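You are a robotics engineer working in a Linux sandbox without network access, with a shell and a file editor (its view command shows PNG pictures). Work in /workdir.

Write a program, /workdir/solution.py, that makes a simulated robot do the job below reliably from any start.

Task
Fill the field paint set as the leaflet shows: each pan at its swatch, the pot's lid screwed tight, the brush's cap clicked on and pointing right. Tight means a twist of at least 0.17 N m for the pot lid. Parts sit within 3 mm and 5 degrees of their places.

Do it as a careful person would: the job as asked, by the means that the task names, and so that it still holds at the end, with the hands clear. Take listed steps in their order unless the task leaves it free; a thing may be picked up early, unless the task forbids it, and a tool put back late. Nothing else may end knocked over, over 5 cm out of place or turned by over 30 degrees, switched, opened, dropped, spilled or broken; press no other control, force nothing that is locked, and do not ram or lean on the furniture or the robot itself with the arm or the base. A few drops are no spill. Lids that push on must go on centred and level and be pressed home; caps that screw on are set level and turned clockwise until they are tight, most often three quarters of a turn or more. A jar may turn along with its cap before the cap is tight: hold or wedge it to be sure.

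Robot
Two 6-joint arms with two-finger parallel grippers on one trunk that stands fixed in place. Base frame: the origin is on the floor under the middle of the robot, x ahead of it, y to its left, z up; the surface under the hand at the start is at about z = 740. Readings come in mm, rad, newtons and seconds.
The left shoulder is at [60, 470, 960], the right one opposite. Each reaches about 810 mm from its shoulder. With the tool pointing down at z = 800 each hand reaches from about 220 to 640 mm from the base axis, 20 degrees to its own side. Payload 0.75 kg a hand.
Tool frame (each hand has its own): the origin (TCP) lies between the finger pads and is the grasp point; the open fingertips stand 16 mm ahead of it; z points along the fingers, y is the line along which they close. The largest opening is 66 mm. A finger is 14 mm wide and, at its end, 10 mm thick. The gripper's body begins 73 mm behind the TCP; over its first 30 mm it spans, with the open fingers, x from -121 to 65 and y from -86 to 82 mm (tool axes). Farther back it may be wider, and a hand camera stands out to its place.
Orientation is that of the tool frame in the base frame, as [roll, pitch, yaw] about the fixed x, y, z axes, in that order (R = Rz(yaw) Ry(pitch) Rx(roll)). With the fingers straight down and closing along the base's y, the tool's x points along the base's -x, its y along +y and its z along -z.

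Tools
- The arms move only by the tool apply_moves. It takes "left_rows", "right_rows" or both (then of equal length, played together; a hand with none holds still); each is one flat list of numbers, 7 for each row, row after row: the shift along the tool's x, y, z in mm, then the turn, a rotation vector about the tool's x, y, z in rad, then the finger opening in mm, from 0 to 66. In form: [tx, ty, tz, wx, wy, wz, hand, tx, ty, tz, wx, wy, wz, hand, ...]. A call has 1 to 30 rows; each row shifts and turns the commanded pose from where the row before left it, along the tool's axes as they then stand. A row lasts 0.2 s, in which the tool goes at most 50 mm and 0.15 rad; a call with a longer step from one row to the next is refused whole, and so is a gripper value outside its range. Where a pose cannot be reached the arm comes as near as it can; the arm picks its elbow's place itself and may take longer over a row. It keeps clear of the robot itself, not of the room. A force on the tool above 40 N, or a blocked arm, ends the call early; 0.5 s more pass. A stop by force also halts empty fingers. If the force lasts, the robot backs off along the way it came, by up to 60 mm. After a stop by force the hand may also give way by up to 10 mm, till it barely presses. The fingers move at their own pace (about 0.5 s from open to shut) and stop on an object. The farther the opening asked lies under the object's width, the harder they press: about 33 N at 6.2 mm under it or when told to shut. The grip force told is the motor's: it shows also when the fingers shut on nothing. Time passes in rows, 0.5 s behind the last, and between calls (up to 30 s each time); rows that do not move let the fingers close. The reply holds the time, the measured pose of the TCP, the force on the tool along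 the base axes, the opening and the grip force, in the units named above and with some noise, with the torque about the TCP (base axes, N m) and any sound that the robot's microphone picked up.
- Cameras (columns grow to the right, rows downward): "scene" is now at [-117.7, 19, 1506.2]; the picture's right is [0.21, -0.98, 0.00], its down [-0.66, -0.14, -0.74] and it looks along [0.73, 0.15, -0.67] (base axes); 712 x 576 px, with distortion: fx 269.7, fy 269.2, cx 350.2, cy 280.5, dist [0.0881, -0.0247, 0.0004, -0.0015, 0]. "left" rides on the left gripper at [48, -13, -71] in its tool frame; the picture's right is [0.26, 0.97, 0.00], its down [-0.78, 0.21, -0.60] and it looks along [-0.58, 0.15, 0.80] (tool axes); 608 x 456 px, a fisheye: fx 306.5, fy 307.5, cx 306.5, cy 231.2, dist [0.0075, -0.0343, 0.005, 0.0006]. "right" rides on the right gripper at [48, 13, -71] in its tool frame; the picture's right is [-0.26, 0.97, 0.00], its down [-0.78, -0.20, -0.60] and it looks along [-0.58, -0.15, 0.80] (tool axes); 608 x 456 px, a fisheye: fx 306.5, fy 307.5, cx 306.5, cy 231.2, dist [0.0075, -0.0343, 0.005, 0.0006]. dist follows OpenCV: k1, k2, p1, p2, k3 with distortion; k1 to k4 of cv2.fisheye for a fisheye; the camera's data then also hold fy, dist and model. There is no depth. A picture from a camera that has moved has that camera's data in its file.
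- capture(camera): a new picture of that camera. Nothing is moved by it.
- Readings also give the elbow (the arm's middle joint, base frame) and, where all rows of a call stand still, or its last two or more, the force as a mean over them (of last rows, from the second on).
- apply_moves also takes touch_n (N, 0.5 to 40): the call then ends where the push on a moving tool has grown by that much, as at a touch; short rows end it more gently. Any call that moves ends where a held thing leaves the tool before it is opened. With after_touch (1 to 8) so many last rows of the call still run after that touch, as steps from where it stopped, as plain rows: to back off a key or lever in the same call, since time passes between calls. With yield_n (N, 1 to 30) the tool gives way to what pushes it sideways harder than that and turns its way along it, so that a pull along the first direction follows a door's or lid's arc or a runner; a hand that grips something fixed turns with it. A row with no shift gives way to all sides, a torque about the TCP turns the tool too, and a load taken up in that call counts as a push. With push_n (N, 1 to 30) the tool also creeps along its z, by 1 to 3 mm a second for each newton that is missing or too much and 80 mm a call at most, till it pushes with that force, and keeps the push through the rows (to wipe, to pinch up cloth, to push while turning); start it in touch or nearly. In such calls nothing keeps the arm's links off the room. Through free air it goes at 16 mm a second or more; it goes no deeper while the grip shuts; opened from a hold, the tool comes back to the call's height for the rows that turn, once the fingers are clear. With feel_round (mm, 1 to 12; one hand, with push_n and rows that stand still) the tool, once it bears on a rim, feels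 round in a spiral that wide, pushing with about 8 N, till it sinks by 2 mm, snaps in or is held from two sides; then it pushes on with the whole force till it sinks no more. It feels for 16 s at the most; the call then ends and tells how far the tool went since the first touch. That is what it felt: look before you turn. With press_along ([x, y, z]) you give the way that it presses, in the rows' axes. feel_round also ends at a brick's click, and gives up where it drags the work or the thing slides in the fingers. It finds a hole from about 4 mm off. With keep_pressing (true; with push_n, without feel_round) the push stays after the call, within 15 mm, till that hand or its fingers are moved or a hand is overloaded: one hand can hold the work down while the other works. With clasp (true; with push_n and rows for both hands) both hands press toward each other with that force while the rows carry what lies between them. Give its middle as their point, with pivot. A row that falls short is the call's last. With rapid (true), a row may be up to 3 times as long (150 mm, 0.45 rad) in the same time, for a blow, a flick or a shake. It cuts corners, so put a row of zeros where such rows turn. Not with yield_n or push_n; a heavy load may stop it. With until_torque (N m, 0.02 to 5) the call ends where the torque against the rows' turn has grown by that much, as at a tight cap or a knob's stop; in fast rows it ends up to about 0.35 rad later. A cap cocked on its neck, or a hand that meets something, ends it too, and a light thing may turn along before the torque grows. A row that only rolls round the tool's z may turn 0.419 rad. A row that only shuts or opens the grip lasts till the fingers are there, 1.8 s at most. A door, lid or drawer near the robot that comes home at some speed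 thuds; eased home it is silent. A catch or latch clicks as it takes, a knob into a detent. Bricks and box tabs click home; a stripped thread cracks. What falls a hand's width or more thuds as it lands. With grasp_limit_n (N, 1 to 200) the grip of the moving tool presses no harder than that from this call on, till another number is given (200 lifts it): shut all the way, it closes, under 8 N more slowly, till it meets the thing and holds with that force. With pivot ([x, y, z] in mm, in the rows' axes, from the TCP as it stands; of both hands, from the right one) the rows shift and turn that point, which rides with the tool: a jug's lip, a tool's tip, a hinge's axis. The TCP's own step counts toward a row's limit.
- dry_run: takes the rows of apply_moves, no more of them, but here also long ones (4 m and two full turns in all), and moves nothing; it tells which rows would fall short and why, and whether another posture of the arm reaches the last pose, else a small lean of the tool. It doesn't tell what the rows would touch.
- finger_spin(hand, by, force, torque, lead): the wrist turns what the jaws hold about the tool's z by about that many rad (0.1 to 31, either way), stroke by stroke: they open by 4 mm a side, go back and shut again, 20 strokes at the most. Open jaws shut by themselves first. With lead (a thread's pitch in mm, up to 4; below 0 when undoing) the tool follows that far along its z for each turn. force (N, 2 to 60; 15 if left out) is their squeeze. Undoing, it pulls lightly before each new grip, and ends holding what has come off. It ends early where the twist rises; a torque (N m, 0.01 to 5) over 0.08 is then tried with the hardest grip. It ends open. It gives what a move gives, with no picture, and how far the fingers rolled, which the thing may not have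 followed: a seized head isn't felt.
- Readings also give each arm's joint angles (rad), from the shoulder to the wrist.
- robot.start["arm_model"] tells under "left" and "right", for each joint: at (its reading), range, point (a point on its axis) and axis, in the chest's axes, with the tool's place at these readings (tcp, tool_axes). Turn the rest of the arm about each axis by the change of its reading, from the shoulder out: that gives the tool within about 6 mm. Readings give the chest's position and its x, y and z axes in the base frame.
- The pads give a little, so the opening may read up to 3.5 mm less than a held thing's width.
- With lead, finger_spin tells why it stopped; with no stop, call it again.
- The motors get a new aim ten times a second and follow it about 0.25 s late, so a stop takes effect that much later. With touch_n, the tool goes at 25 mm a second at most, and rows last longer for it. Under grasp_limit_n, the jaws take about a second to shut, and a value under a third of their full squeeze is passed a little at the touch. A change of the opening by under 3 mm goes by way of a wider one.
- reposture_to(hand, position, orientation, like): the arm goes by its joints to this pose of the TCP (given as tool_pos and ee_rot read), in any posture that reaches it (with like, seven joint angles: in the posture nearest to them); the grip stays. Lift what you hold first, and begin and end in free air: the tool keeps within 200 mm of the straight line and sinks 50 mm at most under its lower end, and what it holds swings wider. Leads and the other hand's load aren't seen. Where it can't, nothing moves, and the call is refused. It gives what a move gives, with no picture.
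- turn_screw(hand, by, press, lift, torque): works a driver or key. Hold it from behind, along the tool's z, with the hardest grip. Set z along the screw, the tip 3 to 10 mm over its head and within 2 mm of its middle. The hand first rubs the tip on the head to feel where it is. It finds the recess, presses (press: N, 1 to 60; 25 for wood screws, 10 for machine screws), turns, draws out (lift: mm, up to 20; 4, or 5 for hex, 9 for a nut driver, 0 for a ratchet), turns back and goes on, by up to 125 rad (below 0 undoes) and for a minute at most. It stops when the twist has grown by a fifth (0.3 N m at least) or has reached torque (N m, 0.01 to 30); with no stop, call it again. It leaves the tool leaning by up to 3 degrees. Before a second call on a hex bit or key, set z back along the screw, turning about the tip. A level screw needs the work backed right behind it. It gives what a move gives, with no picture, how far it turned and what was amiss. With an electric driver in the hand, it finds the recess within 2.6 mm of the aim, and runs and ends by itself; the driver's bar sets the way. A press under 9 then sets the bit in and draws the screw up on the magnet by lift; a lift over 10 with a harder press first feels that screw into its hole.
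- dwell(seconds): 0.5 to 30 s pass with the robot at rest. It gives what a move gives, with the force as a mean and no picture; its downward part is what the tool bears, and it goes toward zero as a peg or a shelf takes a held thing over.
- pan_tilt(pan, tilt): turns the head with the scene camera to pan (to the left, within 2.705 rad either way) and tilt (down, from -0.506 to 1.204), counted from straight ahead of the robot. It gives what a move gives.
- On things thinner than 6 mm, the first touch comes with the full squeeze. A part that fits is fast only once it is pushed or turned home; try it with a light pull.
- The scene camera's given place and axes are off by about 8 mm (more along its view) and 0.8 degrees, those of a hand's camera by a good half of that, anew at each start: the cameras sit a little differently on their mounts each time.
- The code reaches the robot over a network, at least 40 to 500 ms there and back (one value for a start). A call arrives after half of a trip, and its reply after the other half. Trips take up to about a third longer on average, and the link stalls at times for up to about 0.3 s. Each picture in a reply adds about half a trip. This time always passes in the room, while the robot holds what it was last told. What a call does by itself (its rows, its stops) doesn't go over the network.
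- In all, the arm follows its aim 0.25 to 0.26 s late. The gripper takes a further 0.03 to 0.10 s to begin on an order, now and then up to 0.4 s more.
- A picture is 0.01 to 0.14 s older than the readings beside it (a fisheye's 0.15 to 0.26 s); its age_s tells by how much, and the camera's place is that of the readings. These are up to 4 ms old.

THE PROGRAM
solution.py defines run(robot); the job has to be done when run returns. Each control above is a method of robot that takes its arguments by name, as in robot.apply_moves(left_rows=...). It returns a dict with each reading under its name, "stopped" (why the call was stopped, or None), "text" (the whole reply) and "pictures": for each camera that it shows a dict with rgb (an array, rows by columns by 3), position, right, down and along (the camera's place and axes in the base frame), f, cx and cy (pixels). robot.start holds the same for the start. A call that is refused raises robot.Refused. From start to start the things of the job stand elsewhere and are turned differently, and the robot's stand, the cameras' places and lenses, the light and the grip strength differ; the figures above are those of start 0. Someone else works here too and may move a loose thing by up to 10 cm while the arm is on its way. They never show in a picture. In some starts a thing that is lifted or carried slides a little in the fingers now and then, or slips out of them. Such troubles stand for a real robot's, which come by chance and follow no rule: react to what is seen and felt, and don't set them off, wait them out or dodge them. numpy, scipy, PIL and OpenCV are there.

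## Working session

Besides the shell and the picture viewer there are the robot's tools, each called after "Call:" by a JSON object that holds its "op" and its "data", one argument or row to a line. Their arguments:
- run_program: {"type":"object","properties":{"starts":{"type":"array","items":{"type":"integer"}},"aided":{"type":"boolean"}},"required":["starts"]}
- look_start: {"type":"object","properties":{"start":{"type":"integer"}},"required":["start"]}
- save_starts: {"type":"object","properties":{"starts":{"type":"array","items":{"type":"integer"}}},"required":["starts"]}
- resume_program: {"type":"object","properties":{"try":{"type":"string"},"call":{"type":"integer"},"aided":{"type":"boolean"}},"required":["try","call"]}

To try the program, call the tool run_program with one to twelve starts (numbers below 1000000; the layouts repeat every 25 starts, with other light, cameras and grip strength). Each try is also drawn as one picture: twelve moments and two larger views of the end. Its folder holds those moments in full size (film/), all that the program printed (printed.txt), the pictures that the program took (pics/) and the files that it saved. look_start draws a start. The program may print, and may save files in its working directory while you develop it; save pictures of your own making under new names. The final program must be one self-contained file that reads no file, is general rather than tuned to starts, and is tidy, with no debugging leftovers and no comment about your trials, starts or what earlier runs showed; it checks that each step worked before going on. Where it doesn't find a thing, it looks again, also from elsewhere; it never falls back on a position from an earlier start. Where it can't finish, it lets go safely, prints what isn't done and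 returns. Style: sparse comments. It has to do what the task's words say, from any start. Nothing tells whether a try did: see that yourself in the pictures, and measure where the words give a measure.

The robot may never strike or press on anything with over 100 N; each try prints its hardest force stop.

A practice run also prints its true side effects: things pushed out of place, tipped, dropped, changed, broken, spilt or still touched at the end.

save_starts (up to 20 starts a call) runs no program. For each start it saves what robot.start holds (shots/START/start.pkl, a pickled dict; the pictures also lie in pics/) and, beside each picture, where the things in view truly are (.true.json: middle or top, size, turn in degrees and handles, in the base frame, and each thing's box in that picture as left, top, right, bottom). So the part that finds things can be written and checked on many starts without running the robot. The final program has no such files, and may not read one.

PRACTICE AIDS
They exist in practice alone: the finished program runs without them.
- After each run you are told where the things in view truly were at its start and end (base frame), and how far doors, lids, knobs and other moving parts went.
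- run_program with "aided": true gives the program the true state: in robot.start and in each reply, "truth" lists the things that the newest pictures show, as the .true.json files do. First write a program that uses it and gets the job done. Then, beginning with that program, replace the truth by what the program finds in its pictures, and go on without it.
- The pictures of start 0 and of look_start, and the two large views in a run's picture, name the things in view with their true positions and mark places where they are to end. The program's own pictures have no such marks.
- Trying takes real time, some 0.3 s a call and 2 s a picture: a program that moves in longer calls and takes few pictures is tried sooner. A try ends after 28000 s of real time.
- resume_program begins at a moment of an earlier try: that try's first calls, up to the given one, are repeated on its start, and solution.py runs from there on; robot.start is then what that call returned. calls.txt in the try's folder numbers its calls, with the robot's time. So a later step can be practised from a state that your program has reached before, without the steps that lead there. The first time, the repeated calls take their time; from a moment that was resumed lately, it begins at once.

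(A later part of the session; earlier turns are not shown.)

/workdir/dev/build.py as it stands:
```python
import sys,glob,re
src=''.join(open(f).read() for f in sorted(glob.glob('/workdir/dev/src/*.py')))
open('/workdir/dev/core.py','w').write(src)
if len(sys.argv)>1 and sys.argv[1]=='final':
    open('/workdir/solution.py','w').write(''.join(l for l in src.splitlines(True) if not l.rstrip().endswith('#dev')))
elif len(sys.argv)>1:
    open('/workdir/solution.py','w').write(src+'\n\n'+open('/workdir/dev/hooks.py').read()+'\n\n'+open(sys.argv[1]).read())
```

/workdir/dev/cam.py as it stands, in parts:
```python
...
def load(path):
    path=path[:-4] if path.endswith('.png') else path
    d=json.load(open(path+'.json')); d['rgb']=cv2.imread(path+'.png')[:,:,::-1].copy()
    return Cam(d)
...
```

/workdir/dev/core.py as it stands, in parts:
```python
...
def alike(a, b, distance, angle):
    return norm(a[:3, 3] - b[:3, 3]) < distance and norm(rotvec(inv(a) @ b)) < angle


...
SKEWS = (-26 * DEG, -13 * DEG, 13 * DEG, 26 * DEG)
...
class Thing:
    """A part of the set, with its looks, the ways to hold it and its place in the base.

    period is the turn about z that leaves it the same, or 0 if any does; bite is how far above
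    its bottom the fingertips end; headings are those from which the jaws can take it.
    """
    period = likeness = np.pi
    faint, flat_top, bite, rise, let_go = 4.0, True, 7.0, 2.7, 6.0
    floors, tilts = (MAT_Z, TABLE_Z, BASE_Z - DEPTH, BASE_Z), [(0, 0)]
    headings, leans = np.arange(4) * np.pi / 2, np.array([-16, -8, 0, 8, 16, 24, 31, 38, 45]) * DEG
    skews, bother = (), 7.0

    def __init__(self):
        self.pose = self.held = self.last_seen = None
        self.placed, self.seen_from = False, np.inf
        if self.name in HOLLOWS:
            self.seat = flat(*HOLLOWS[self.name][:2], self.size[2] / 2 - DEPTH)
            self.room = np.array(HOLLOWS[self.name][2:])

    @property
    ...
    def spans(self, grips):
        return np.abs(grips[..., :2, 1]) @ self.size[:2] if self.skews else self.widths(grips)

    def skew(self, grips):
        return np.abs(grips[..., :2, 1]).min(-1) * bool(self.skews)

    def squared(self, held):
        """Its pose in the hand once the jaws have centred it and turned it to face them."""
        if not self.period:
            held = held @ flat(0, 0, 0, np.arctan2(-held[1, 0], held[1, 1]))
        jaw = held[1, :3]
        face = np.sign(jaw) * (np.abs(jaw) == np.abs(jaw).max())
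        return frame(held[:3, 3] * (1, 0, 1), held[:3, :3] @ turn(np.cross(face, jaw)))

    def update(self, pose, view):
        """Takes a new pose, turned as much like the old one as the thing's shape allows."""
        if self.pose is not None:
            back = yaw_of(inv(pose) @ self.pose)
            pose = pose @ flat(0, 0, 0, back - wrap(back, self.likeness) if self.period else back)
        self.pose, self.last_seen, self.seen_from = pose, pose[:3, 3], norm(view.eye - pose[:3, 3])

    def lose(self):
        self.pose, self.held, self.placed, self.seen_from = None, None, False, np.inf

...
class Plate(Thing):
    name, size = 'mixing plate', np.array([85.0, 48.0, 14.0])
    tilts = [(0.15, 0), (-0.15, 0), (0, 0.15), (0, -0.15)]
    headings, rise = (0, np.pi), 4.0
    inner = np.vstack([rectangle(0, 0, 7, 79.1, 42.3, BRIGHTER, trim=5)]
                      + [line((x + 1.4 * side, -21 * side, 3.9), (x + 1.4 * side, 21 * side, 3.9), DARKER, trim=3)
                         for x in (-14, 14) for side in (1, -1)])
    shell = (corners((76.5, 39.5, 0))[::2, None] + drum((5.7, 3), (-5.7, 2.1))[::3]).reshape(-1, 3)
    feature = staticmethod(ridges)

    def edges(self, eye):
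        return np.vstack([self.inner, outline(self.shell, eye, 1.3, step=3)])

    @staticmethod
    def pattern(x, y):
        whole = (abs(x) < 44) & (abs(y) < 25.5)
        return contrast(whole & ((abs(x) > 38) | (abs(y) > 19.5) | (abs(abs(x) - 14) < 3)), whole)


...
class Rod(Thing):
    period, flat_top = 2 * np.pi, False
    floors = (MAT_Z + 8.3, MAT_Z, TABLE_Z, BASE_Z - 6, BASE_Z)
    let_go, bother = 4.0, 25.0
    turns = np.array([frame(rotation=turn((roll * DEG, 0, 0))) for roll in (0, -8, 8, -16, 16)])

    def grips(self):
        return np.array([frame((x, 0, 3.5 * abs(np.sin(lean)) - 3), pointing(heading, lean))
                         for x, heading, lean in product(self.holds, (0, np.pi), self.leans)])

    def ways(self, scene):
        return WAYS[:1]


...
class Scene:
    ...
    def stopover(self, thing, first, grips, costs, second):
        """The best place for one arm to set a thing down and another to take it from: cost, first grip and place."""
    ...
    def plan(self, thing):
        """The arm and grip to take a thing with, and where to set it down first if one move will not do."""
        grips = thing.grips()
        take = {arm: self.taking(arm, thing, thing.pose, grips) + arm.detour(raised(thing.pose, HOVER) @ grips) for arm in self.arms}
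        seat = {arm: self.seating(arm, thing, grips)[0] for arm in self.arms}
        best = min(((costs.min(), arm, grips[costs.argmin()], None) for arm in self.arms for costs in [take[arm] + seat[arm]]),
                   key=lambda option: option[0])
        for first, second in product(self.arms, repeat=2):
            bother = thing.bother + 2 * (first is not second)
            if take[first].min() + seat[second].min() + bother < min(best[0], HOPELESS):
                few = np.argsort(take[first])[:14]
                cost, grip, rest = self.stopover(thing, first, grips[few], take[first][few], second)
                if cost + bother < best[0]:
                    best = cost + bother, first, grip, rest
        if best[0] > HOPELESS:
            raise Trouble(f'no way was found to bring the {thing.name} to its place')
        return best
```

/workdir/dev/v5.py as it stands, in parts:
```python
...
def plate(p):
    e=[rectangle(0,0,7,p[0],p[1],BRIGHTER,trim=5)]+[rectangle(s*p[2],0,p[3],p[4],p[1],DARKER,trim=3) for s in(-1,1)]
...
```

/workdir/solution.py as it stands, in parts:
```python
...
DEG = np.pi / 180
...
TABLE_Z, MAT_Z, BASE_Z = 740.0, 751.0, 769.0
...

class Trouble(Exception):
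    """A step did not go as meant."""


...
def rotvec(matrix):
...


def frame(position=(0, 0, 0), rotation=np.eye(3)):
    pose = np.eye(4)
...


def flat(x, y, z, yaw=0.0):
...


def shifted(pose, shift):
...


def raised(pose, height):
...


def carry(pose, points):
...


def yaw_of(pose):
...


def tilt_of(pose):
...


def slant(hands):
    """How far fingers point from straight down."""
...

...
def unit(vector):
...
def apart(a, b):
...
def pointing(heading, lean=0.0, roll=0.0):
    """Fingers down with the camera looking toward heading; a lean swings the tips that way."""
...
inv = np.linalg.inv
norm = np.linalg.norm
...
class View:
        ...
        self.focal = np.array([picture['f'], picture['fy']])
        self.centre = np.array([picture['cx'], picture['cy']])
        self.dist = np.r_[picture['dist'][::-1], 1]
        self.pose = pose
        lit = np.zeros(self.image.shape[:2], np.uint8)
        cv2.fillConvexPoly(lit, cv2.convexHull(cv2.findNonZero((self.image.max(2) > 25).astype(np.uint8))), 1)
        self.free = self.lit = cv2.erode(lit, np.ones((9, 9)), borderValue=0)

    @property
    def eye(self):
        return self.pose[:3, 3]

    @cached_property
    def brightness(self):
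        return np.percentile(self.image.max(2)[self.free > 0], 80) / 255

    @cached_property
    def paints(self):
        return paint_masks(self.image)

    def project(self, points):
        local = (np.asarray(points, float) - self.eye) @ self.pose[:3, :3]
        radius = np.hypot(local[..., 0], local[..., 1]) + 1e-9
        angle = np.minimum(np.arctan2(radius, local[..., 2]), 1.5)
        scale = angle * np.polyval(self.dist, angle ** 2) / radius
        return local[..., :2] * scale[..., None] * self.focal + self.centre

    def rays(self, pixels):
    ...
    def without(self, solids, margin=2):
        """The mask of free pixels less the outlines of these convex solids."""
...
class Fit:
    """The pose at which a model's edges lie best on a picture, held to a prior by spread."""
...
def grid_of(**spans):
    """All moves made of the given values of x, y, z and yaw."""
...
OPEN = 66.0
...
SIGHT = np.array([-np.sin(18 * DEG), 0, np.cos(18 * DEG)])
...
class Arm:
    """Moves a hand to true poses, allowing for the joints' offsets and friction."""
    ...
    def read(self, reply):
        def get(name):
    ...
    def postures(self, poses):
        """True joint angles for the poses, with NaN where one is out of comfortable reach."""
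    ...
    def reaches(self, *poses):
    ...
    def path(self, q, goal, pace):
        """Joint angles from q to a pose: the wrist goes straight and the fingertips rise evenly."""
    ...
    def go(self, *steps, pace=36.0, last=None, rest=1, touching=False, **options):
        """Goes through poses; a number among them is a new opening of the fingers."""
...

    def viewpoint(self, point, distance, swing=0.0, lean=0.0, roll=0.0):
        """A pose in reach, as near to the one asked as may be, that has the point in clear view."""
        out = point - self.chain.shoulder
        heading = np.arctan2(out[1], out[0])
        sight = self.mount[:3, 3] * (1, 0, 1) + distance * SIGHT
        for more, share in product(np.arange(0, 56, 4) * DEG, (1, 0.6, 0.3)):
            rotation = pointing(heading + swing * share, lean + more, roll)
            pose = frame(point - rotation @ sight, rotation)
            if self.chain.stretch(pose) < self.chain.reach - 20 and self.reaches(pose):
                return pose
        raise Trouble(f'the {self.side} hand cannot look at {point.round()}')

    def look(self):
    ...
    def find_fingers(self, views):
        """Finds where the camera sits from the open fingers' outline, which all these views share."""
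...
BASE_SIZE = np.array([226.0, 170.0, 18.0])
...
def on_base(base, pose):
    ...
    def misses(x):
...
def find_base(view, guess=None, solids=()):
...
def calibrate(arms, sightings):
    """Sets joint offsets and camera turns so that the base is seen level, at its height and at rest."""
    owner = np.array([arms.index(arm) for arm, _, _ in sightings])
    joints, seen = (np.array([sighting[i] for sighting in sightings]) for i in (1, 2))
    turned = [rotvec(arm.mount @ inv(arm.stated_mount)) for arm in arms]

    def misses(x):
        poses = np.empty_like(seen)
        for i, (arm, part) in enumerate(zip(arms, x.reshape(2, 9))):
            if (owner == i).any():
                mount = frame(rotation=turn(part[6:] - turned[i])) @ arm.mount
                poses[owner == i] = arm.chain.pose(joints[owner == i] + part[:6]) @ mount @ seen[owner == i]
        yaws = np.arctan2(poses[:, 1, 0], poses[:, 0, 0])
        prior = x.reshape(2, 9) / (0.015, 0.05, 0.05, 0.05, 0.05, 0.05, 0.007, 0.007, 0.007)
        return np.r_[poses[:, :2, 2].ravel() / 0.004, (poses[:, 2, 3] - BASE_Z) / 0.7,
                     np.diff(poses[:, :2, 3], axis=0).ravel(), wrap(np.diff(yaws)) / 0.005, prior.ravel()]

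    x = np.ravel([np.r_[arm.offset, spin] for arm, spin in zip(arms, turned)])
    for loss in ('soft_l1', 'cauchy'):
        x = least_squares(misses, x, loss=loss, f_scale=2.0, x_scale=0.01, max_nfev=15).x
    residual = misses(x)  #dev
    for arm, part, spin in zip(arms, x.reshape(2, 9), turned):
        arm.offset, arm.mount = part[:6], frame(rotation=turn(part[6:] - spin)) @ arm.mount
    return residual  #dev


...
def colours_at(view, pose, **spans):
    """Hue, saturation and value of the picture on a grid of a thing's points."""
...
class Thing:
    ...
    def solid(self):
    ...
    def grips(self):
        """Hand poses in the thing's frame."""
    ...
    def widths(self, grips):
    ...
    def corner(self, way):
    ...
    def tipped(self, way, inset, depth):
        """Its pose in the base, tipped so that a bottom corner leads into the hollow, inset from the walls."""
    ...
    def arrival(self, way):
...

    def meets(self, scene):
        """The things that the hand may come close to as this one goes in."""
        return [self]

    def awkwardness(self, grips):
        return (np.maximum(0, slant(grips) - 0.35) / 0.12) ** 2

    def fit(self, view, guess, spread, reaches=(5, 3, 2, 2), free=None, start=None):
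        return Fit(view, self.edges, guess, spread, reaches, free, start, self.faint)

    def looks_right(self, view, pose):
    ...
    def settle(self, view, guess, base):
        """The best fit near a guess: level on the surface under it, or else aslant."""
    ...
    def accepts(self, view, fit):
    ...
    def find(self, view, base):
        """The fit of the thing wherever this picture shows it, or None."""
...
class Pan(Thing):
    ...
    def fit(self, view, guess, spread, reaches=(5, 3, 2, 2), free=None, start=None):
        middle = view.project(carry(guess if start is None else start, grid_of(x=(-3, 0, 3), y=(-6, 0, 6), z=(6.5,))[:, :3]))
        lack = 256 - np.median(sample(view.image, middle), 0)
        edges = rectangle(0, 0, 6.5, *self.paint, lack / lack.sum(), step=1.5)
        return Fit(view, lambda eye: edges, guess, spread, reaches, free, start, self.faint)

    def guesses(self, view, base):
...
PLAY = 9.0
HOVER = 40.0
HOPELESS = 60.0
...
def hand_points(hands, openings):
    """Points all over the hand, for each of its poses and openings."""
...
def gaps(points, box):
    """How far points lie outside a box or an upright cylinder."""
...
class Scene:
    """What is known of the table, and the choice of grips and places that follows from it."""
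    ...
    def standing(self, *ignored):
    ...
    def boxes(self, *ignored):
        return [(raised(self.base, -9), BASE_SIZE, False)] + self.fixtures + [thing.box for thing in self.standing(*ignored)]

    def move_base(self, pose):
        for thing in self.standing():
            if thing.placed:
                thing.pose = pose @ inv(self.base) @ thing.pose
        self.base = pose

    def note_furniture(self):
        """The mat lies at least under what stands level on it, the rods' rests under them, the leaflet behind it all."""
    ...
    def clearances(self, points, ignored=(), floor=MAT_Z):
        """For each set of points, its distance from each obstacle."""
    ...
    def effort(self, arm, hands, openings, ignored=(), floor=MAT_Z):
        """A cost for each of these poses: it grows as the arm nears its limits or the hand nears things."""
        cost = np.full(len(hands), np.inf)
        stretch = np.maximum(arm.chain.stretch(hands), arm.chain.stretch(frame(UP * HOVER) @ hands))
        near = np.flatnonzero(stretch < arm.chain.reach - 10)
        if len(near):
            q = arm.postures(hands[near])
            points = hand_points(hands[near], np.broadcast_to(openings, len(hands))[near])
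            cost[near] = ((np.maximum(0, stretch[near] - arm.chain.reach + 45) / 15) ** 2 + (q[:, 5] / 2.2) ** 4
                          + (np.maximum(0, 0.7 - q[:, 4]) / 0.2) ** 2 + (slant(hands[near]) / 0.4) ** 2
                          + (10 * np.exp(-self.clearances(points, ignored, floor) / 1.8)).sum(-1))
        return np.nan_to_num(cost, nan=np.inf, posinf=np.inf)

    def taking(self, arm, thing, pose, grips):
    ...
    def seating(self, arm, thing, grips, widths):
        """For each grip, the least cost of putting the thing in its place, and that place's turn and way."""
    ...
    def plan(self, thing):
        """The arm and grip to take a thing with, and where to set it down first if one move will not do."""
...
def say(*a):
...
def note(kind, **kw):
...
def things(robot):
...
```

```bash
cd /workdir/dev; cat > sub.py <<'EOF'
def sub(path, old, new):
    s=open(path).read(); assert s.count(old)==1,(path,old,s.count(old)); open(path,'w').write(s.replace(old,new))
A,B,C,D,E,F,G=['/workdir/dev/src/'+n+'.py' for n in ('a_geometry','b_view','c_arm','d_base','e_things','f_scene','g_job')]
EOF
python - <<'EOF'
from sub import *
sub(E,'''        return np.abs(grips[..., :2, 1]) @ self.size[:2] if self.skews else self.widths(grips)
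''','''        return self.widths(grips) + 25 * self.skew(grips)
''')
sub(E,"    skews, bother = (), 7.0\n","    skews = ()\n")
sub(E,"    let_go, bother = 4.0, 25.0\n","    let_go = 4.0\n")
sub(E,"    headings, rise = (0, np.pi), 4.0\n","    headings, skews, rise = (0, np.pi), SKEWS[1:3], 4.0\n")
sub(F,"bother = thing.bother + 2","bother = 7 + 2")
sub(F,'''            cost[near] = ((np''','''            clear = self.clearances(points, ignored, floor)
            cost[near] = ((np''')
sub(F,"(10 * np.exp(-self.clearances(points, ignored, floor) / 1.8)).sum(-1))","(10 * np.exp(-clear / 1.8) + 30 * np.maximum(0, -clear)).sum(-1))")
sub(E,'''    def meets(self, scene):
        return [self, scene.brush]
''','''    def meets(self, scene):
        return [self, scene.brush]

    def shows_mouth(self, view, end):
        """Whether the end at +1 or -1 along x is darker than the tube, as its opening is."""
        face = colours_at(view, self.pose, x=[27.2 * end], y=np.linspace(-2.5, 2.5, 5), z=np.linspace(-1.5, 2.5, 5))[2]
        tube = colours_at(view, self.pose, x=range(-20, 21, 5), y=(-4, -2, 0, 2, 4), z=[4])[2]
        say('mouth', np.median(face) / np.median(tube))  #dev
        return np.median(face) < 0.72 * np.median(tube)
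''')
sub(E,'''    def meets(self, scene):
        """The things''','''    def fit_in_hand(self, view, held):
        """Its fit near a pose in the hand, from which it may have slid along the pads."""
        jaw = np.abs(held[1, :3])
        spread, best = np.r_[3 - 2.3 * jaw, 0.035 + 0.1 * jaw], None
        for slide in ((0, 0, 0), (4, 0, 0), (-4, 0, 0), (0, 0, 4), (0, 0, -4), (4, 0, 6), (-4, 0, 6)):
            fit = self.fit(view, view.hand @ shifted(held, slide), spread, (10, 7, 4, 3, 2, 2))
            best = max(fit, best or fit, key=lambda f: f.quality)
            if best.share > 0.85:
                break
        return best

    def meets(self, scene):
        """The things''')
sub(E,'''        return Fit(view, lambda eye: edges, guess, spread, reaches, free, start, self.faint)
''','''        return Fit(view, lambda eye: edges, guess, spread, reaches, free if self.held is None else view.lit, start, self.faint)
''')
sub(C,'''    def viewpoint(self, point, distance, swing=0.0, lean=0.0, roll=0.0):
        """A pose in reach, as near to the one asked as may be, that has the point in clear view."""
        out = point - self.chain.shoulder
        heading = np.arctan2(out[1], out[0])
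        sight = self.mount[:3, 3] * (1, 0, 1) + distance * SIGHT
        for more, share in product(np.arange(0, 56, 4) * DEG, (1, 0.6, 0.3)):
            rotation = pointing(heading + swing * share, lean + more, roll)
            pose = frame(point - rotation @ sight, rotation)
''','''    def facing(self, point, distance, rotation):
        return frame(point - rotation @ (self.mount[:3, 3] * (1, 0, 1) + distance * SIGHT), rotation)

    def viewpoint(self, point, distance, swing=0.0, lean=0.0, roll=0.0):
        """A pose in reach, as near to the one asked as may be, that has the point in clear view."""
        out = point - self.chain.shoulder
        heading = np.arctan2(out[1], out[0])
        for more, share in product(np.arange(0, 56, 4) * DEG, (1, 0.6, 0.3)):
            pose = self.facing(point, distance, pointing(heading + swing * share, lean + more, roll))
''')
EOF
cat > src/g_job.py <<'EOF'


# ---------------------------------------------------------------- the job

LOOKOUTS = [(360, 40), (540, 70), (510, 260), (350, 250), (400, 400), (250, 130), (600, 160), (580, 380)]
# Swing, lean and roll in degrees, and distance, of the views from which an arm is calibrated.
SURVEY = [(0, 0, 0, 260), (50, 10, 10, 210), (-50, 15, -10, 210), (0, 25, 0, 170), (20, -5, -15, 190)]
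INSET = 2.2


class Job:
    def __init__(self, robot):
        self.arms = [Arm(robot, side) for side in ('left', 'right')]
        self.scene = Scene(self.arms)
        self.sightings = []

    # moving

    def move(self, arm, *steps, **options):
        if arm.go(*steps, **options):
            raise Trouble(f'the {arm.side} arm was stopped: {arm.stopped}')
        if arm.load and not arm.holding:
            raise Trouble(f'the {arm.load.name} slipped from the hand')

    def way_to(self, arm, goal):
        """Up, across at the least height at which hand and load are clear, and down."""
        start, best = arm.pose, (-np.inf, [])
        for height in max(start[2, 3], goal[2, 3]) + np.arange(0, 121, 15):
            up, over = (raised(pose, height - pose[2, 3]) for pose in (start, goal))
            q = arm.postures(up)[0] if height > start[2, 3] + 1 else arm.q + arm.offset
            if np.isnan(q).any() or not arm.reaches(over):
                continue
            hands = arm.chain.pose(arm.path(q, over, 12))
            points = [hand_points(hands, max(arm.width, arm.opening))]
            if arm.load:
                points.append(np.array([carry(hand @ arm.load.held, arm.load.hull) for hand in hands]))
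            clear = min(12, self.scene.clearances(np.hstack(points).reshape(-1, 3)).min())
            if clear > best[0] + 1:
                best = clear, [pose for pose, end in ((up, start), (over, goal)) if pose[2, 3] > end[2, 3] + 4]
            if clear == 12:
                break
        return best[1] + [goal]

    def travel(self, arm, goal, alone=True):
        if alone:
            self.park(self.other(arm))
        self.move(arm, *self.way_to(arm, goal), pace=24 if arm.load else 36, rest=2)

    def other(self, arm):
        return self.arms[arm is self.arms[0]]

    def park(self, arm):
        if not alike(arm.pose, arm.home, 40, 0.3):
            self.move(arm, *self.way_to(arm, arm.home), rest=0)

    def aim(self, arm, pose, tolerance):
        """Comes down to a pose in free air, and again if it is missed sideways."""
        for attempt in range(4):
            self.move(arm, *[raised(pose, 6)] * (attempt > 0), pose, pace=10)
            say('    aim', arm.pose[:3, 3] - pose[:3, 3], rotvec(arm.pose @ inv(pose)) / DEG)  #dev
            if apart(arm.pose, pose) < tolerance:
                break

    # looking

    def lookouts(self, arms, near=None, count=None):
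        """Views over the table, those nearest to a point first."""
        stations = [(arm, np.array([x, y * arm.outward, MAT_Z + 10])) for arm in arms for x, y in LOOKOUTS[:count]]
        if near is not None:
            stations.sort(key=lambda station: norm(station[1] - near))
        for arm, point in stations:
            self.travel(arm, arm.viewpoint(point, 230))
            yield arm.look()

    def calibrate(self, arm):
        """Learns how the arm and its camera truly stand from several views of the base."""
        views = []
        for swing, lean, roll, distance in SURVEY:
            point = self.scene.base[:3, 3] + (0, 20 * arm.outward, 0)
            self.travel(arm, arm.viewpoint(point, distance, swing * arm.outward * DEG, lean * DEG, roll * arm.outward * DEG))
            views.append(arm.look())
        arm.find_fingers(views)
        fits = [(view, find_base(view, self.scene.base)) for view in (arm.view(v.picture, v.q, v.width) for v in views)]
        fresh = [(arm, view.q, inv(view.pose) @ fit.pose) for view, fit in fits if fit]
        self.sightings += fresh
        if len(fresh) < 3:
            return False
        residual = calibrate(self.arms, self.sightings)  #dev
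        calibrate(self.arms, self.sightings)
        say('calib', len(fresh), arm.offset / DEG, np.abs(residual).max())  #dev
        self.scene.base = arm.chain.pose(fresh[-1][1] + arm.offset) @ arm.mount @ fresh[-1][2]
        return True

    def set_up(self):
        for arm in self.arms:
            for _ in range(3):
                if self.scene.base is None:
                    self.seek_base([arm])
                if self.calibrate(arm):
                    break
                self.scene.base = None
            else:
                raise Trouble(f'the {arm.side} arm could not be calibrated')
            for view in self.lookouts([arm], count=4):
                self.notice(view, self.scene.things)
        self.scene.note_furniture()
        say('seen', [t.name for t in self.scene.things if t.pose is None], 'missing')  #dev

    def see_base(self, view):
        scene = self.scene
        solids = [carry(inv(scene.base) @ thing.pose, thing.solid) for thing in scene.standing() if thing.placed]
        guess = None if scene.base is None else flat(*scene.base[:2, 3], BASE_Z, yaw_of(scene.base))
        fit = find_base(view, guess, solids)
        if fit:
            say('    base', fit.pose[:3, 3], yaw_of(fit.pose) / DEG, tilt_of(fit.pose) / DEG, float(fit.share), fit.support)  #dev
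            scene.move_base(fit.pose)
        return fit is not None

    def seek_base(self, arms):
        near = None if self.scene.base is None else self.scene.base[:3, 3]
        if not any(self.see_base(view) for view in self.lookouts(arms, near)):
            raise Trouble('the base was not found')

    def notice(self, view, things):
        """Looks for loose things; a nearer sighting, or one elsewhere, replaces the last."""
        scene = self.scene
        for thing in sorted(things, key=lambda thing: thing is scene.eraser):
            fit = None if thing.placed else thing.find(view, scene.base)
            if fit and not scene.covered(thing, fit.pose):
                if norm(view.eye - fit.pose[:3, 3]) < thing.seen_from or apart(fit.pose, thing.pose) > 25:
                    thing.update(fit.pose, view)

    def spot(self, view, thing):
        """Finds a thing where it was, or else anywhere in the picture."""
        fit = thing.settle(view, thing.pose, self.scene.base)
        say('    spot', thing.name, fit.pose[:3, 3], yaw_of(fit.pose) / DEG, tilt_of(fit.pose) / DEG, float(fit.share), float(fit.seen))  #dev
        if thing.accepts(view, fit):
            thing.update(fit.pose, view)
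        else:
            thing.lose()
            self.notice(view, [thing])

    def seek(self, thing):
        say('  seek', thing.name)  #dev
        for view in self.lookouts(self.arms, thing.last_seen):
            self.see_base(view)
            self.notice(view, [thing])
            if thing.pose is not None:
                return
        raise Trouble(f'the {thing.name} was not found')

    def see_load(self, view, *guesses):
        """Finds how the hand holds its load, and blanks the load out of the view."""
        thing = view.arm.load
        fit = max((thing.fit_in_hand(view, held) for held in guesses or [thing.held]), key=lambda fit: fit.quality)
        step = inv(view.hand) @ fit.pose @ inv(thing.held)  #dev
        say('    held', step[:3, 3], rotvec(step) / DEG, float(fit.share), float(fit.seen), view.call)  #dev
        note('held', name=thing.name, pose=fit.pose, prior=view.hand @ thing.held)  #dev
        if fit.share < 0.55:
            raise Trouble(f'the {thing.name} was not made out in the hand')
        thing.held = inv(view.hand) @ fit.pose
        view.free = view.without([carry(fit.pose, thing.solid)], 4)

    def sits(self, view, thing):
        """Whether the picture shows the thing in its place."""
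        seat = self.scene.base @ thing.seat @ thing.turned
        fit = thing.fit(view, seat, (1, 1, 1, 0.02, 0.02, 0.04), (6, 4, 3, 2, 2))
        off = inv(seat) @ fit.pose
        say('  sits', thing.name, off[:3, 3], rotvec(off) / DEG, float(fit.share), float(fit.seen), view.call)  #dev
        note('sits', name=thing.name, pose=fit.pose, prior=seat)  #dev
        thing.pose, thing.last_seen = fit.pose, fit.pose[:3, 3]
        thing.placed = fit.share > 0.65 and fit.seen > 0.4 and norm(off[:3, 3]) < 2 and tilt_of(off) < 3.5 * DEG
        return thing.placed

    # handling

    def hover_over(self, thing):
        """Brings a hand over a thing, till a look from there changes nothing in the plan."""
        scene, looked = self.scene, None
        for _ in range(6):
            if thing.pose is None:
                self.seek(thing)
            if thing is scene.cap and looked is None:
                self.find_mouth()
            cost, arm, grip, rest = scene.plan(thing)
            say('  plan', thing.name, arm.side, cost, 'lean', slant(grip) / DEG, 'skew', thing.skew(grip), rest if rest is None else rest[:2, 3])  #dev
            hover = raised(thing.pose @ grip, HOVER)
            if arm is looked and alike(arm.pose, hover, 14, 0.17):
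                return arm, grip, rest
            arm.opening = OPEN
            self.travel(arm, hover)
            view = arm.look()
            if on_base(scene.base, thing.pose):
                self.see_base(view)
            self.spot(view, thing)
            self.notice(view, [other for other in scene.pans if other is not thing])
            looked = None if thing.pose is None else arm
        raise Trouble(f'the {thing.name} was not seen at rest')

    def take(self, arm, thing, grip):
        goal, width = thing.pose @ grip, thing.widths(grip)
        arm.opening = min(OPEN, thing.spans(grip) + PLAY)
        self.move(arm, raised(goal, thing.size[2] - thing.bite + 8), pace=14, rest=0)
        self.move(arm, raised(goal, 3), pace=7, touching=True)
        if arm.pose[2, 3] > goal[2, 3] + 1:
            self.move(arm, goal, pace=4, touching=True)
        say('    at grip', (inv(goal) @ arm.pose)[:3, 3], arm.pose[2, 3] - goal[2, 3], arm.force)  #dev
        if arm.pose[2, 3] > goal[2, 3] + 5:
            raise Trouble(f'the fingers did not get down beside the {thing.name}')
        self.move(arm, width - 7)
        say('    width', arm.width, float(width))  #dev
        if not width - 4.5 < arm.width < thing.spans(grip) + 2:
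            raise Trouble(f'the fingers did not close on the {thing.name}')
        found = inv(arm.pose) @ thing.pose
        arm.load, thing.held = thing, thing.squared(found)
        self.move(arm, raised(arm.pose, 25), pace=12, rest=2)
        self.see_load(arm.look(), thing.held, *[found] * int(thing.skew(grip) > 0.1))

    def release(self, arm):
        """Opens the fingers a little, lifts them clear and opens them wide."""
        thing, arm.load = arm.load, None
        opening = thing.widths(inv(thing.held)) + thing.let_go
        thing.pose, thing.held = arm.pose @ thing.held, None
        self.move(arm, max(opening, arm.width + thing.let_go))
        self.move(arm, raised(arm.pose, thing.size[2] - thing.bite + 8), pace=10, rest=0)
        arm.opening = OPEN
        self.move(arm, raised(arm.pose, 20), rest=2)

    def set_down(self, arm, rest=None):
        thing = arm.load
        grip = inv(thing.held)
        if rest is None or self.scene.taking(arm, thing, rest, grip[None])[0] > 30:
            rest = min((self.scene.stopover(thing, arm, grip[None], np.zeros(1), second) for second in self.arms), key=lambda o: o[0])[2]
        if rest is None:
            raise Trouble(f'there is no room to set the {thing.name} down')
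        say('  set down', thing.name, rest[:3, 3], yaw_of(rest) / DEG)  #dev
        self.travel(arm, raised(rest @ grip, HOVER))
        self.move(arm, raised(rest @ grip, 3), pace=10)
        self.move(arm, raised(rest @ grip, -0.5), pace=3, touching=True)
        self.release(arm)
        thing.pose = rest
        self.spot(arm.look(), thing)

    def line_up(self, arm):
        """Brings the load over its place, till a look from there changes nothing. Gives its way in, or None."""
        scene, thing, looked = self.scene, arm.load, False
        for _ in range(5):
            costs, choices = scene.seating(arm, thing, inv(thing.held)[None])
            if costs[0] > HOPELESS / 2:
                break
            thing.turned, way = choices[0]
            hover = raised(self.hand_for(thing, thing.arrival(way)), 24)
            if looked and alike(arm.pose, hover, 10, 0.15):
                return way
            self.travel(arm, hover)
            view = arm.look()
            self.see_load(view)
            looked = self.see_base(view)
            if not looked:
                self.seek_base([arm])
        return None

    def hand_for(self, thing, pose):
        """The hand's pose that gives its load this pose in the base."""
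        return self.scene.base @ pose @ thing.turned @ inv(thing.held)

    def load_pose(self, arm):
        return inv(self.scene.base) @ arm.pose @ arm.load.held @ inv(arm.load.turned)

    def insert(self, arm, way):
        """Dips a corner of the load into its hollow, slides that against the walls and lets go."""
        thing = arm.load
        self.aim(arm, self.hand_for(thing, thing.tipped(way, INSET, -2)), 1.2)
        self.move(arm, self.hand_for(thing, thing.tipped(way, INSET, 2.5)), pace=3, touching=True)
        say('    dip', self.gap(arm, way), arm.force)  #dev
        self.move(arm, self.hand_for(thing, thing.tipped(way, -1.2, 4)), pace=1.5, touching=True)
        say('    slide', self.gap(arm, way), arm.force)  #dev
        if carry(self.load_pose(arm), thing.corner(way))[2] > -1.2:
            self.move(arm, raised(arm.pose, 15), pace=10)
        else:
            self.release(arm)

    def gap(self, arm, way):  #dev
        thing = arm.load  #dev
        return (carry(self.load_pose(arm), thing.corner(way)) - carry(thing.tipped(way, 0, 0), thing.corner(way))) * np.r_[-way, -1]  #dev

    def lay(self, arm, way):
        """Lets the brush roll into its groove from just above it."""
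        thing = arm.load
        hand = self.hand_for(thing, thing.arrival(way))
        lowest = carry(inv(self.scene.base), hand_points(hand[None], thing.size[1] + thing.let_go)[0])[:, 2].min()
        self.aim(arm, raised(hand, 3 - lowest), 1.2)
        self.move(arm, raised(hand, 0.5 - lowest), pace=2, touching=True)
        say('    lay', self.load_pose(arm)[:3, 3], rotvec(self.load_pose(arm)) / DEG)  #dev
        self.release(arm)

    def screw_on(self, arm, way):
        raise Trouble('not written')

    def slide_on(self, arm, way):
        raise Trouble('not written')

    def find_mouth(self):
        """Looks at the cap along its length to tell its mouth from its shut end."""
        cap = self.scene.cap
        for _ in range(3):
            if cap.pose is None:
                self.seek(cap)
            options = [(arm, end, arm.facing(cap.pose[:3, 3], distance, pointing(yaw_of(cap.pose) + (end + 1) * np.pi / 2 + aside, 30 * DEG)))
                       for arm, end, aside, distance in product(self.arms, (-1, 1), (0, -0.3, 0.3), (140, 170))]
            arm, end, pose = min(options, key=lambda option: self.scene.effort(option[0], option[2][None], OPEN)[0])
            arm.opening = OPEN
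            self.travel(arm, pose)
            view = arm.look()
            self.spot(view, cap)
            toward = None if cap.pose is None else unit(carry(inv(cap.pose), view.eye))[0]
            if toward is not None and abs(toward) > 0.5:
                if cap.shows_mouth(view, np.sign(toward)) == (toward > 0):
                    cap.pose = cap.pose @ flat(0, 0, 0, np.pi)
                return
        raise Trouble("the cap's mouth was not made out")

    def bring(self, thing):
        """One go at a thing: it ends in its place, or lies where it is easier to take."""
        scene = self.scene
        arm, grip, rest = self.hover_over(thing)
        self.take(arm, thing, grip)
        put = {scene.lid: self.screw_on, scene.brush: self.lay, scene.cap: self.slide_on}.get(thing, self.insert)
        for _ in range(3 * (rest is None)):
            way = self.line_up(arm)
            if way is None:
                break
            put(arm, way)
            if not arm.load:
                view = arm.look()
                view.free, free = view.without([carry(thing.pose, thing.solid)], 4), view.free
                self.see_base(view)
                view.free = free
                self.sits(view, thing)
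                return
        self.set_down(arm, rest)

    def recover(self):
        """Frees both hands and lifts them clear."""
        for arm in self.arms:
            thing = arm.load
            if thing and arm.holding:
                try:
                    self.move(arm, raised(arm.pose, 20), pace=10)
                    self.set_down(arm)
                except Trouble as trouble:
                    say('  recover', trouble)  #dev
            if arm.load:
                thing.last_seen, arm.load = arm.pose[:3, 3], None
                thing.lose()
            if arm.pose[2, 3] < BASE_Z + 50:
                arm.go(min(OPEN, arm.width + 6))
                arm.go(raised(arm.pose, 35), pace=12)
            arm.opening = OPEN

    def place(self, thing):
        for _ in range(7):
            try:
                self.bring(thing)
            except Trouble as trouble:
                say('  TROUBLE', trouble)  #dev
                self.recover()
            if thing.placed:
                return True
        return False
EOF
python - <<'EOF'
import sys; sys.path.insert(0,'/workdir/dev')
from sub import *
sub(G,"        calibrate(self.arms, self.sightings)\n        say","        say")
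sub(G,"        residual = calibrate(self.arms, self.sightings)  #dev\n        say('calib', len(fresh), arm.offset / DEG, np.abs(residual).max())  #dev\n","        calibrate(self.arms, self.sightings)\n        say('calib', len(fresh), arm.offset / DEG)  #dev\n")
sub(D,"    residual = misses(x)  #dev\n","    say('residual', np.abs(misses(x)).max())  #dev\n")
sub(D,"    return residual  #dev\n","")
sub(E,"        self.placed, self.seen_from = False, np.inf\n","        self.placed, self.seen_from, self.turned = False, np.inf, np.eye(4)\n")
sub(E,'''    @property
    def box(self):''','''    @cached_property
    def hull(self):
        """Points all over its bounding box."""
        spans = zip('xyz', self.solid.min(0), self.solid.max(0))
        return grid_of(**{axis: np.linspace(low, high, 2 + int((high - low) / 20)) for axis, low, high in spans})[:, :3]

    @property
    def box(self):''')
sub(F,'''        return [(raised(self.base, -9), BASE_SIZE, False)] + self.fixtures''','''        base = [] if self.base is None else [(raised(self.base, -9), BASE_SIZE, False)]
        return base + self.fixtures''')
sub(F,'''    def move_base(''','''    def covered(self, thing, pose):
        """Whether a pose for the eraser lies in the plate, whose wells look like it."""
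        return thing is self.eraser and self.plate in self.standing() and gaps(pose[:3, 3], self.plate.box) < 4

    def move_base(''')
sub(A,"class Trouble(","def say(*a): pass  #dev\ndef note(*a, **k): pass  #dev\nclass Trouble(")
EOF
cat > x6.py <<'EOF'
@logged
def run(robot):
    job=Job(robot);job.set_up()
    note('state',things={t.name:t.pose for t in job.scene.things},base=job.scene.base)
    for t in job.scene.things[:12]+[job.scene.brush]:
        say('==',t.name);ok=job.place(t);say('==',t.name,ok)
    for a in job.arms: job.park(a)
    print('not placed',[t.name for t in job.scene.things if not t.placed])
EOF
python build.py x6.py; python -c "import ast;ast.parse(open('/workdir/solution.py').read())"; python -m pyflakes /workdir/solution.py 2>/dev/null | head
```

```text
(no output)
```

Call:
{"op": "run_program", "data": {
  "starts": [3,8],
  "aided": true
}}

```text
start 3: the program ran to its end; ended at 723 s after 352 calls; force stops 0; side effects: none; picture: runs/015_start3/film.png
truly, at the start (base frame, mm): paint set base middle [384.0, -23.0, 760.0], turned -92.0 degrees; yellow full pan middle [579.0, 32.0, 757.0], turned -21.0 degrees; orange full pan middle [508.0, -126.0, 757.0], turned 1.0 degrees; red full pan middle [577.0, 94.0, 757.0], turned 132.0 degrees; pink full pan middle [550.0, -160.0, 757.0], turned -24.0 degrees; purple full pan middle [515.0, -51.0, 757.0], turned -167.0 degrees; blue full pan middle [576.0, -109.0, 757.0], turned -106.0 degrees; teal full pan middle [495.0, 115.0, 757.0], turned 179.0 degrees; green full pan middle [578.0, -57.0, 757.0], turned -88.0 degrees; brown full pan middle [531.0, 12.0, 757.0], turned 119.0 degrees; mixing plate middle [484.0, 262.0, 756.0], turned 34.0 degrees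; grey eraser middle [538.0, -306.0, 758.0], turned -22.0 degrees; water pot middle [317.0, -202.0, 771.0], turned -8.0 degrees; pocket brush middle [379.0, 137.0, 765.0], turned -92.0 degrees; pot lid middle [385.0, -192.0, 757.0], turned -2.0 degrees; brush cap middle [375.0, 202.0, 765.0], turned -92.0 degrees
truly, at the end (base frame, mm): paint set base middle [383.0, -21.0, 760.0], turned -92.0 degrees; yellow full pan middle [421.0, 69.0, 770.0], turned -92.0 degrees; orange full pan middle [420.0, 46.0, 770.0], turned 88.0 degrees; red full pan middle [419.0, 23.0, 770.0], turned 87.0 degrees; pink full pan middle [418.0, 1.0, 770.0], turned 88.0 degrees; purple full pan middle [417.0, -23.0, 770.0], turned -93.0 degrees; blue full pan middle [416.0, -46.0, 770.0], turned -92.0 degrees; teal full pan middle [416.0, -69.0, 770.0], turned -92.0 degrees; green full pan middle [414.0, -92.0, 770.0], turned -92.0 degrees; brown full pan middle [413.0, -115.0, 770.0], turned 88.0 degrees; mixing plate middle [358.0, 37.0, 771.0], turned -93.0 degrees; grey eraser middle [354.0, -38.0, 771.0], turned 87.0 degrees; water pot middle [352.0, -96.0, 784.0], turned 30.0 degrees; pocket brush middle [404.0, 76.0, 782.0], turned 28.0 degrees; pot lid middle [385.0, -192.0, 757.0], turned -2.0 degrees; brush cap middle [375.0, 202.0, 765.0], turned -92.0 degrees
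not placed ['lid', 'brush', 'cap']

start 8: the program ran to its end; ended at 888 s after 393 calls; force stops 0; side effects: none; picture: runs/015_start8/film.png
truly, at the start (base frame, mm): paint set base middle [340.0, -60.0, 760.0], turned -90.0 degrees; yellow full pan middle [535.0, -34.0, 757.0], turned -81.0 degrees; orange full pan middle [470.0, -112.0, 757.0], turned -81.0 degrees; red full pan middle [564.0, 18.0, 757.0], turned 141.0 degrees; pink full pan middle [501.0, -156.0, 757.0], turned -65.0 degrees; purple full pan middle [456.0, -53.0, 757.0], turned -25.0 degrees; blue full pan middle [535.0, -219.0, 757.0], turned 91.0 degrees; teal full pan middle [457.0, 51.0, 757.0], turned -41.0 degrees; green full pan middle [551.0, -80.0, 757.0], turned -34.0 degrees; brown full pan middle [470.0, -8.0, 757.0], turned -86.0 degrees; mixing plate middle [434.0, 242.0, 753.0], turned -170.0 degrees; grey eraser middle [369.0, -349.0, 755.0], turned 45.0 degrees; water pot middle [282.0, -253.0, 771.0], turned -8.0 degrees; pocket brush middle [328.0, 99.0, 765.0], turned -90.0 degrees; pot lid middle [441.0, -278.0, 757.0], turned 2.0 degrees; brush cap middle [322.0, 164.0, 765.0], turned -90.0 degrees
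truly, at the end (base frame, mm): paint set base middle [351.0, -59.0, 760.0], turned -88.0 degrees; yellow full pan middle [382.0, 34.0, 770.0], turned -88.0 degrees; orange full pan middle [382.0, 11.0, 770.0], turned -88.0 degrees; red full pan middle [383.0, -12.0, 770.0], turned 92.0 degrees; pink full pan middle [384.0, -35.0, 770.0], turned -88.0 degrees; purple full pan middle [384.0, -58.0, 770.0], turned 92.0 degrees; blue full pan middle [382.0, -81.0, 773.0], turned -88.0 degrees; teal full pan middle [386.0, -104.0, 770.0], turned 92.0 degrees; green full pan middle [387.0, -127.0, 770.0], turned -88.0 degrees; brown full pan middle [388.0, -150.0, 770.0], turned -88.0 degrees; mixing plate middle [321.0, -2.0, 771.0], turned 92.0 degrees; grey eraser middle [324.0, -77.0, 771.0], turned 92.0 degrees; water pot middle [325.0, -136.0, 784.0], turned 29.0 degrees; pocket brush middle [280.0, -113.0, 770.0], turned 2.0 degrees; pot lid middle [441.0, -278.0, 757.0], turned 2.0 degrees; brush cap middle [322.0, 164.0, 765.0], turned -90.0 degrees
not placed ['lid', 'brush', 'cap']
```

```bash
cd /workdir/runs; cat 015_start3/log.txt | cut -c1-150 | sed -n '1,45p;/== eraser/,$p'
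```

```text
  3    9s     base [363.99 -21.5  776.89] -94.38 4.18 0.91 521
 13   37s residual 1.52
 13   37s calib 5 [-0.    0.1   0.09 -4.   -0.73  4.36]
 32  103s residual 2.04
 32  103s calib 5 [-0.9  -0.09  0.16  1.69  1.47  1.13]
 40  138s seen [] missing
 40  138s == yellow pan
 40  141s   plan yellow pan left 14.30 lean 31.00 skew 0.00 None
 43  148s     spot yellow pan [591.65  45.29 757.5 ] 161.18 0.00 0.00 1.00
 43  149s   plan yellow pan left 12.11 lean 31.00 skew 0.00 None
 45  152s     spot yellow pan [577.7   29.8  757.58] 158.73 0.10 1.00 1.00
 45  153s   plan yellow pan left 11.15 lean 31.00 skew 0.00 None
 48  156s     at grip [-3.19 -1.43 -0.99] 2.49 [ 1.  -1.1  0.4]
 49  157s     width 28.70 30.00
 51  161s     held [-0.75  0.08  1.73] [ 0.25 -0.94  0.73] 0.97 1.00 51
 53  167s     held [ 0.56 -0.03 -0.91] [-0.47  0.53 -0.03] 0.97 1.00 53
 53  167s     base [382.   -23.29 769.16] -92.75 0.01 0.87 333
 54  168s     aim [ 0.15  2.14 -0.84] [ 0.15 -0.22  0.11]
 55  169s     aim [ 1.1  -0.7   1.72] [-0.57 -0.39 -0.22]
 56  171s     aim [ 0.26 -0.37 -0.28] [0.05 0.07 0.05]
 57  172s     dip [2.93 1.5  2.43] [0.3 0.6 0.5]
 58  174s     slide [1.66 0.89 3.73] [-2.5  0.   1.1]
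 62  179s     base [381.82 -23.14 769.47] -92.80 0.05 0.91 481
 62  179s   sits yellow pan [ 0.12 -0.42  0.03] [ 0.01 -0.36  0.02] 1.00 1.00 62
 62  179s == yellow pan True
 62  179s == orange pan
 62  179s   plan orange pan right 6.94 lean 24.00 skew 0.00 None
 65  187s     spot orange pan [ 505.13 -127.36  756.97] 0.23 0.27 1.00 1.00
 65  187s   plan orange pan right 4.36 lean 24.00 skew 0.00 None
 68  191s     at grip [-1.78  2.26 -1.35] 1.96 [-0.1  0.4  1.7]
 69  192s     width 28.70 30.00
 71  196s     held [-1.45 -0.2   1.02] [ 0.36 -1.46 -0.4 ] 0.87 1.00 71
 73  201s     held [-0.55  0.05  1.11] [-0.45 -1.62 -0.33] 0.92 1.00 73
 73  201s     base [380.45 -22.26 769.5 ] -92.86 0.12 1.00 209
 74  202s     aim [0.16 1.97 1.92] [ 0.46 -0.38  0.06]
 75  203s     aim [-0.78 -1.49 -2.06] [-0.36 -0.1  -0.21]
 76  205s     aim [-1.31 -1.7   0.08] [-0.23  0.23 -0.12]
 77  206s     aim [-1.41 -1.41 -0.72] [-0.23  0.23 -0.12]
 78  207s     dip [2.2  2.34 2.91] [-4.9 -7.6  1.2]
 79  209s     slide [-2.41  1.61  3.14] [ -4.8 -10.2   2.3]
 83  214s     base [380.62 -22.55 769.52] -92.87 0.03 0.96 208
 83  214s   sits orange pan [ 0.01 -0.17 -0.91] [-0.11  0.55  0.35] 1.00 1.00 83
 83  214s == orange pan True
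 83  214s == red pan
 83  214s   plan red pan left 8.40 lean 24.00 skew 0.00 None
271  611s == eraser
271  611s   plan eraser right 3.60 lean 8.00 skew 0.00 None
274  620s     spot eraser [ 534.02 -307.87  756.56] 157.45 0.16 0.93 1.00
274  620s   plan eraser right 1.16 lean 8.00 skew 0.00 None
277  625s     at grip [-0.71  0.08 -1.26] 1.15 [-3.7 -1.6  0.9]
278  627s     width 34.80 35.80
280  631s     held [-0.15  0.19 -1.02] [ 0.52 -1.8   0.54] 0.92 0.79 280
282  638s     held [ 0.16  0.03 -0.24] [-0.13  0.8  -0.22] 0.95 0.79 282
282  638s     base [379.97 -20.73 769.31] -92.80 0.19 0.94 194
283  640s     aim [-0.25  1.04  2.01] [ 0.15  0.07 -0.09]
284  642s     dip [3.28 2.48 1.9 ] [-0.5  1.2  7.7]
285  646s     slide [0.28 0.22 3.22] [ 4.1  6.6 -1.6]
289  651s     base [380.27 -20.86 769.41] -92.82 0.25 0.95 246
289  651s   sits eraser [ 0.06  0.2  -0.62] [-0.23  1.66  0.05] 0.99 1.00 289
289  651s == eraser True
289  651s == mixing plate
289  651s   plan mixing plate left 3.57 lean 8.00 skew 0.00 None
292  660s     spot mixing plate [489.44 273.17 756.92] 33.48 0.15 0.22 1.00
292  661s   plan mixing plate left 1.69 lean 8.00 skew 0.00 None
295  667s     at grip [ 0.65 -0.36 -0.14] 0.19 [ 0.2 -0.6  1.6]
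296  670s     width 47.00 48.00
298  675s     held [-0.45 -0.05 -0.35] [ 0.11  0.65 -0.01] 0.73 0.89 298
300  688s     held [-0.04 -0.01 -0.34] [ 0.71 -0.33  0.32] 0.79 0.89 300
300  688s     base [380.99 -21.94 769.6 ] -92.78 0.31 0.88 154
301  691s     aim [ 1.04 -0.26  0.91] [-0.1  -0.07 -0.02]
302  694s     dip [3.01 1.62 2.37] [ 0.9 -0.7  0.2]
303  698s     slide [0.4  0.73 5.13] [-3.7  5.5  0. ]
307  705s     base [380.94 -21.63 769.54] -92.73 0.25 0.82 198
307  705s   sits mixing plate [0.4  0.51 0.03] [-0.38 -0.27 -0.19] 0.96 1.00 307
307  705s == mixing plate True
307  705s == pot
307  712s   plan pot right 2.57 lean 0.00 skew 0.00 None
310  729s     spot pot [ 313.89 -201.93  771.12] 6.28 0.25 0.79 1.00
310  737s   plan pot right 0.32 lean 0.00 skew 0.00 None
313  749s     at grip [-0.79  0.12  0.47] -0.47 [ 0.3 -0.2  2.7]
314  752s     width 38.20 42.00
316  757s     held [ 0.57  0.12 -1.27] [-0.06 -0.97 -1.64] 0.78 0.74 316
318  763s     held [-0.11  0.03  0.99] [-0.01  0.5  -0.75] 0.87 0.73 318
318  763s     base [380.32 -20.86 769.77] -92.80 0.34 0.91 169
319  765s     aim [0.93 1.   0.22] [ 0.31  0.13 -0.46]
320  767s     aim [1.21 0.27 1.7 ] [ 0.04 -0.13  0.47]
321  768s     aim [ 0.32 -0.25 -0.7 ] [ 0.01 -0.14 -0.17]
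322  769s     dip [1.22 0.   2.84] [-0.6 -0.2  0.4]
323  771s     slide [ 0.28 -0.13  3.53] [ 2.4  3.7 -2.2]
327  777s     base [380.74 -20.96 770.61] -92.89 0.60 0.91 191
327  777s   sits pot [-0.58 -0.26 -1.09] [-0.38 -1.16 -1.15] 0.97 1.00 327
327  777s == pot True
327  777s == brush
327  778s   plan brush left 4.19 lean 0.00 skew 0.00 None
330  787s     spot brush [371.7  150.18 745.9 ] -2.84 0.01 0.24 1.00
330  788s   plan brush left 2.92 lean 0.00 skew 0.00 None
333  792s     at grip [-0.82  0.07  0.03] -0.03 [-0.4  1.   1.6]
334  793s     width 11.00 11.40
336  797s     held [ 0.63 -0.19 -1.21] [-0.36  1.38 -0.11] 0.91 0.72 336
338  804s     held [-0.24  0.08  0.55] [ 0.09 -0.95  0.29] 0.84 0.65 338
340  811s     base [381.28 -18.55 770.49] -92.78 0.61 0.70 100
342  816s     held [ 2.6  -1.26 -5.83] [-0.51  3.81 -0.73] 0.77 0.63 342
344  823s     base [381.37 -18.01 770.08] -92.64 0.52 0.74 101
344  824s   TROUBLE there is no room to set the brush down
345  828s   recover there is no room to set the brush down
345  828s   seek brush
347  832s     base [381.04 -18.51 770.86] -93.24 0.89 0.90 160
347  834s   plan brush left 15.15 lean 16.00 skew 0.00 None
349  839s     base [380.72 -21.64 768.75] -92.71 0.79 0.73 114
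349  839s     spot brush [394.64  93.47 767.74] -59.32 1.80 0.56 1.00
349  839s   seek brush
351  844s     base [380.68 -18.82 770.82] -93.20 0.90 0.89 164
351  846s   TROUBLE no way was found to bring the brush to its place
351  846s   TROUBLE no way was found to bring the brush to its place
351  847s   TROUBLE no way was found to bring the brush to its place
351  847s   TROUBLE no way was found to bring the brush to its place
351  847s   TROUBLE no way was found to bring the brush to its place
351  848s   TROUBLE no way was found to bring the brush to its place
351  848s == brush False
352  853s end
```

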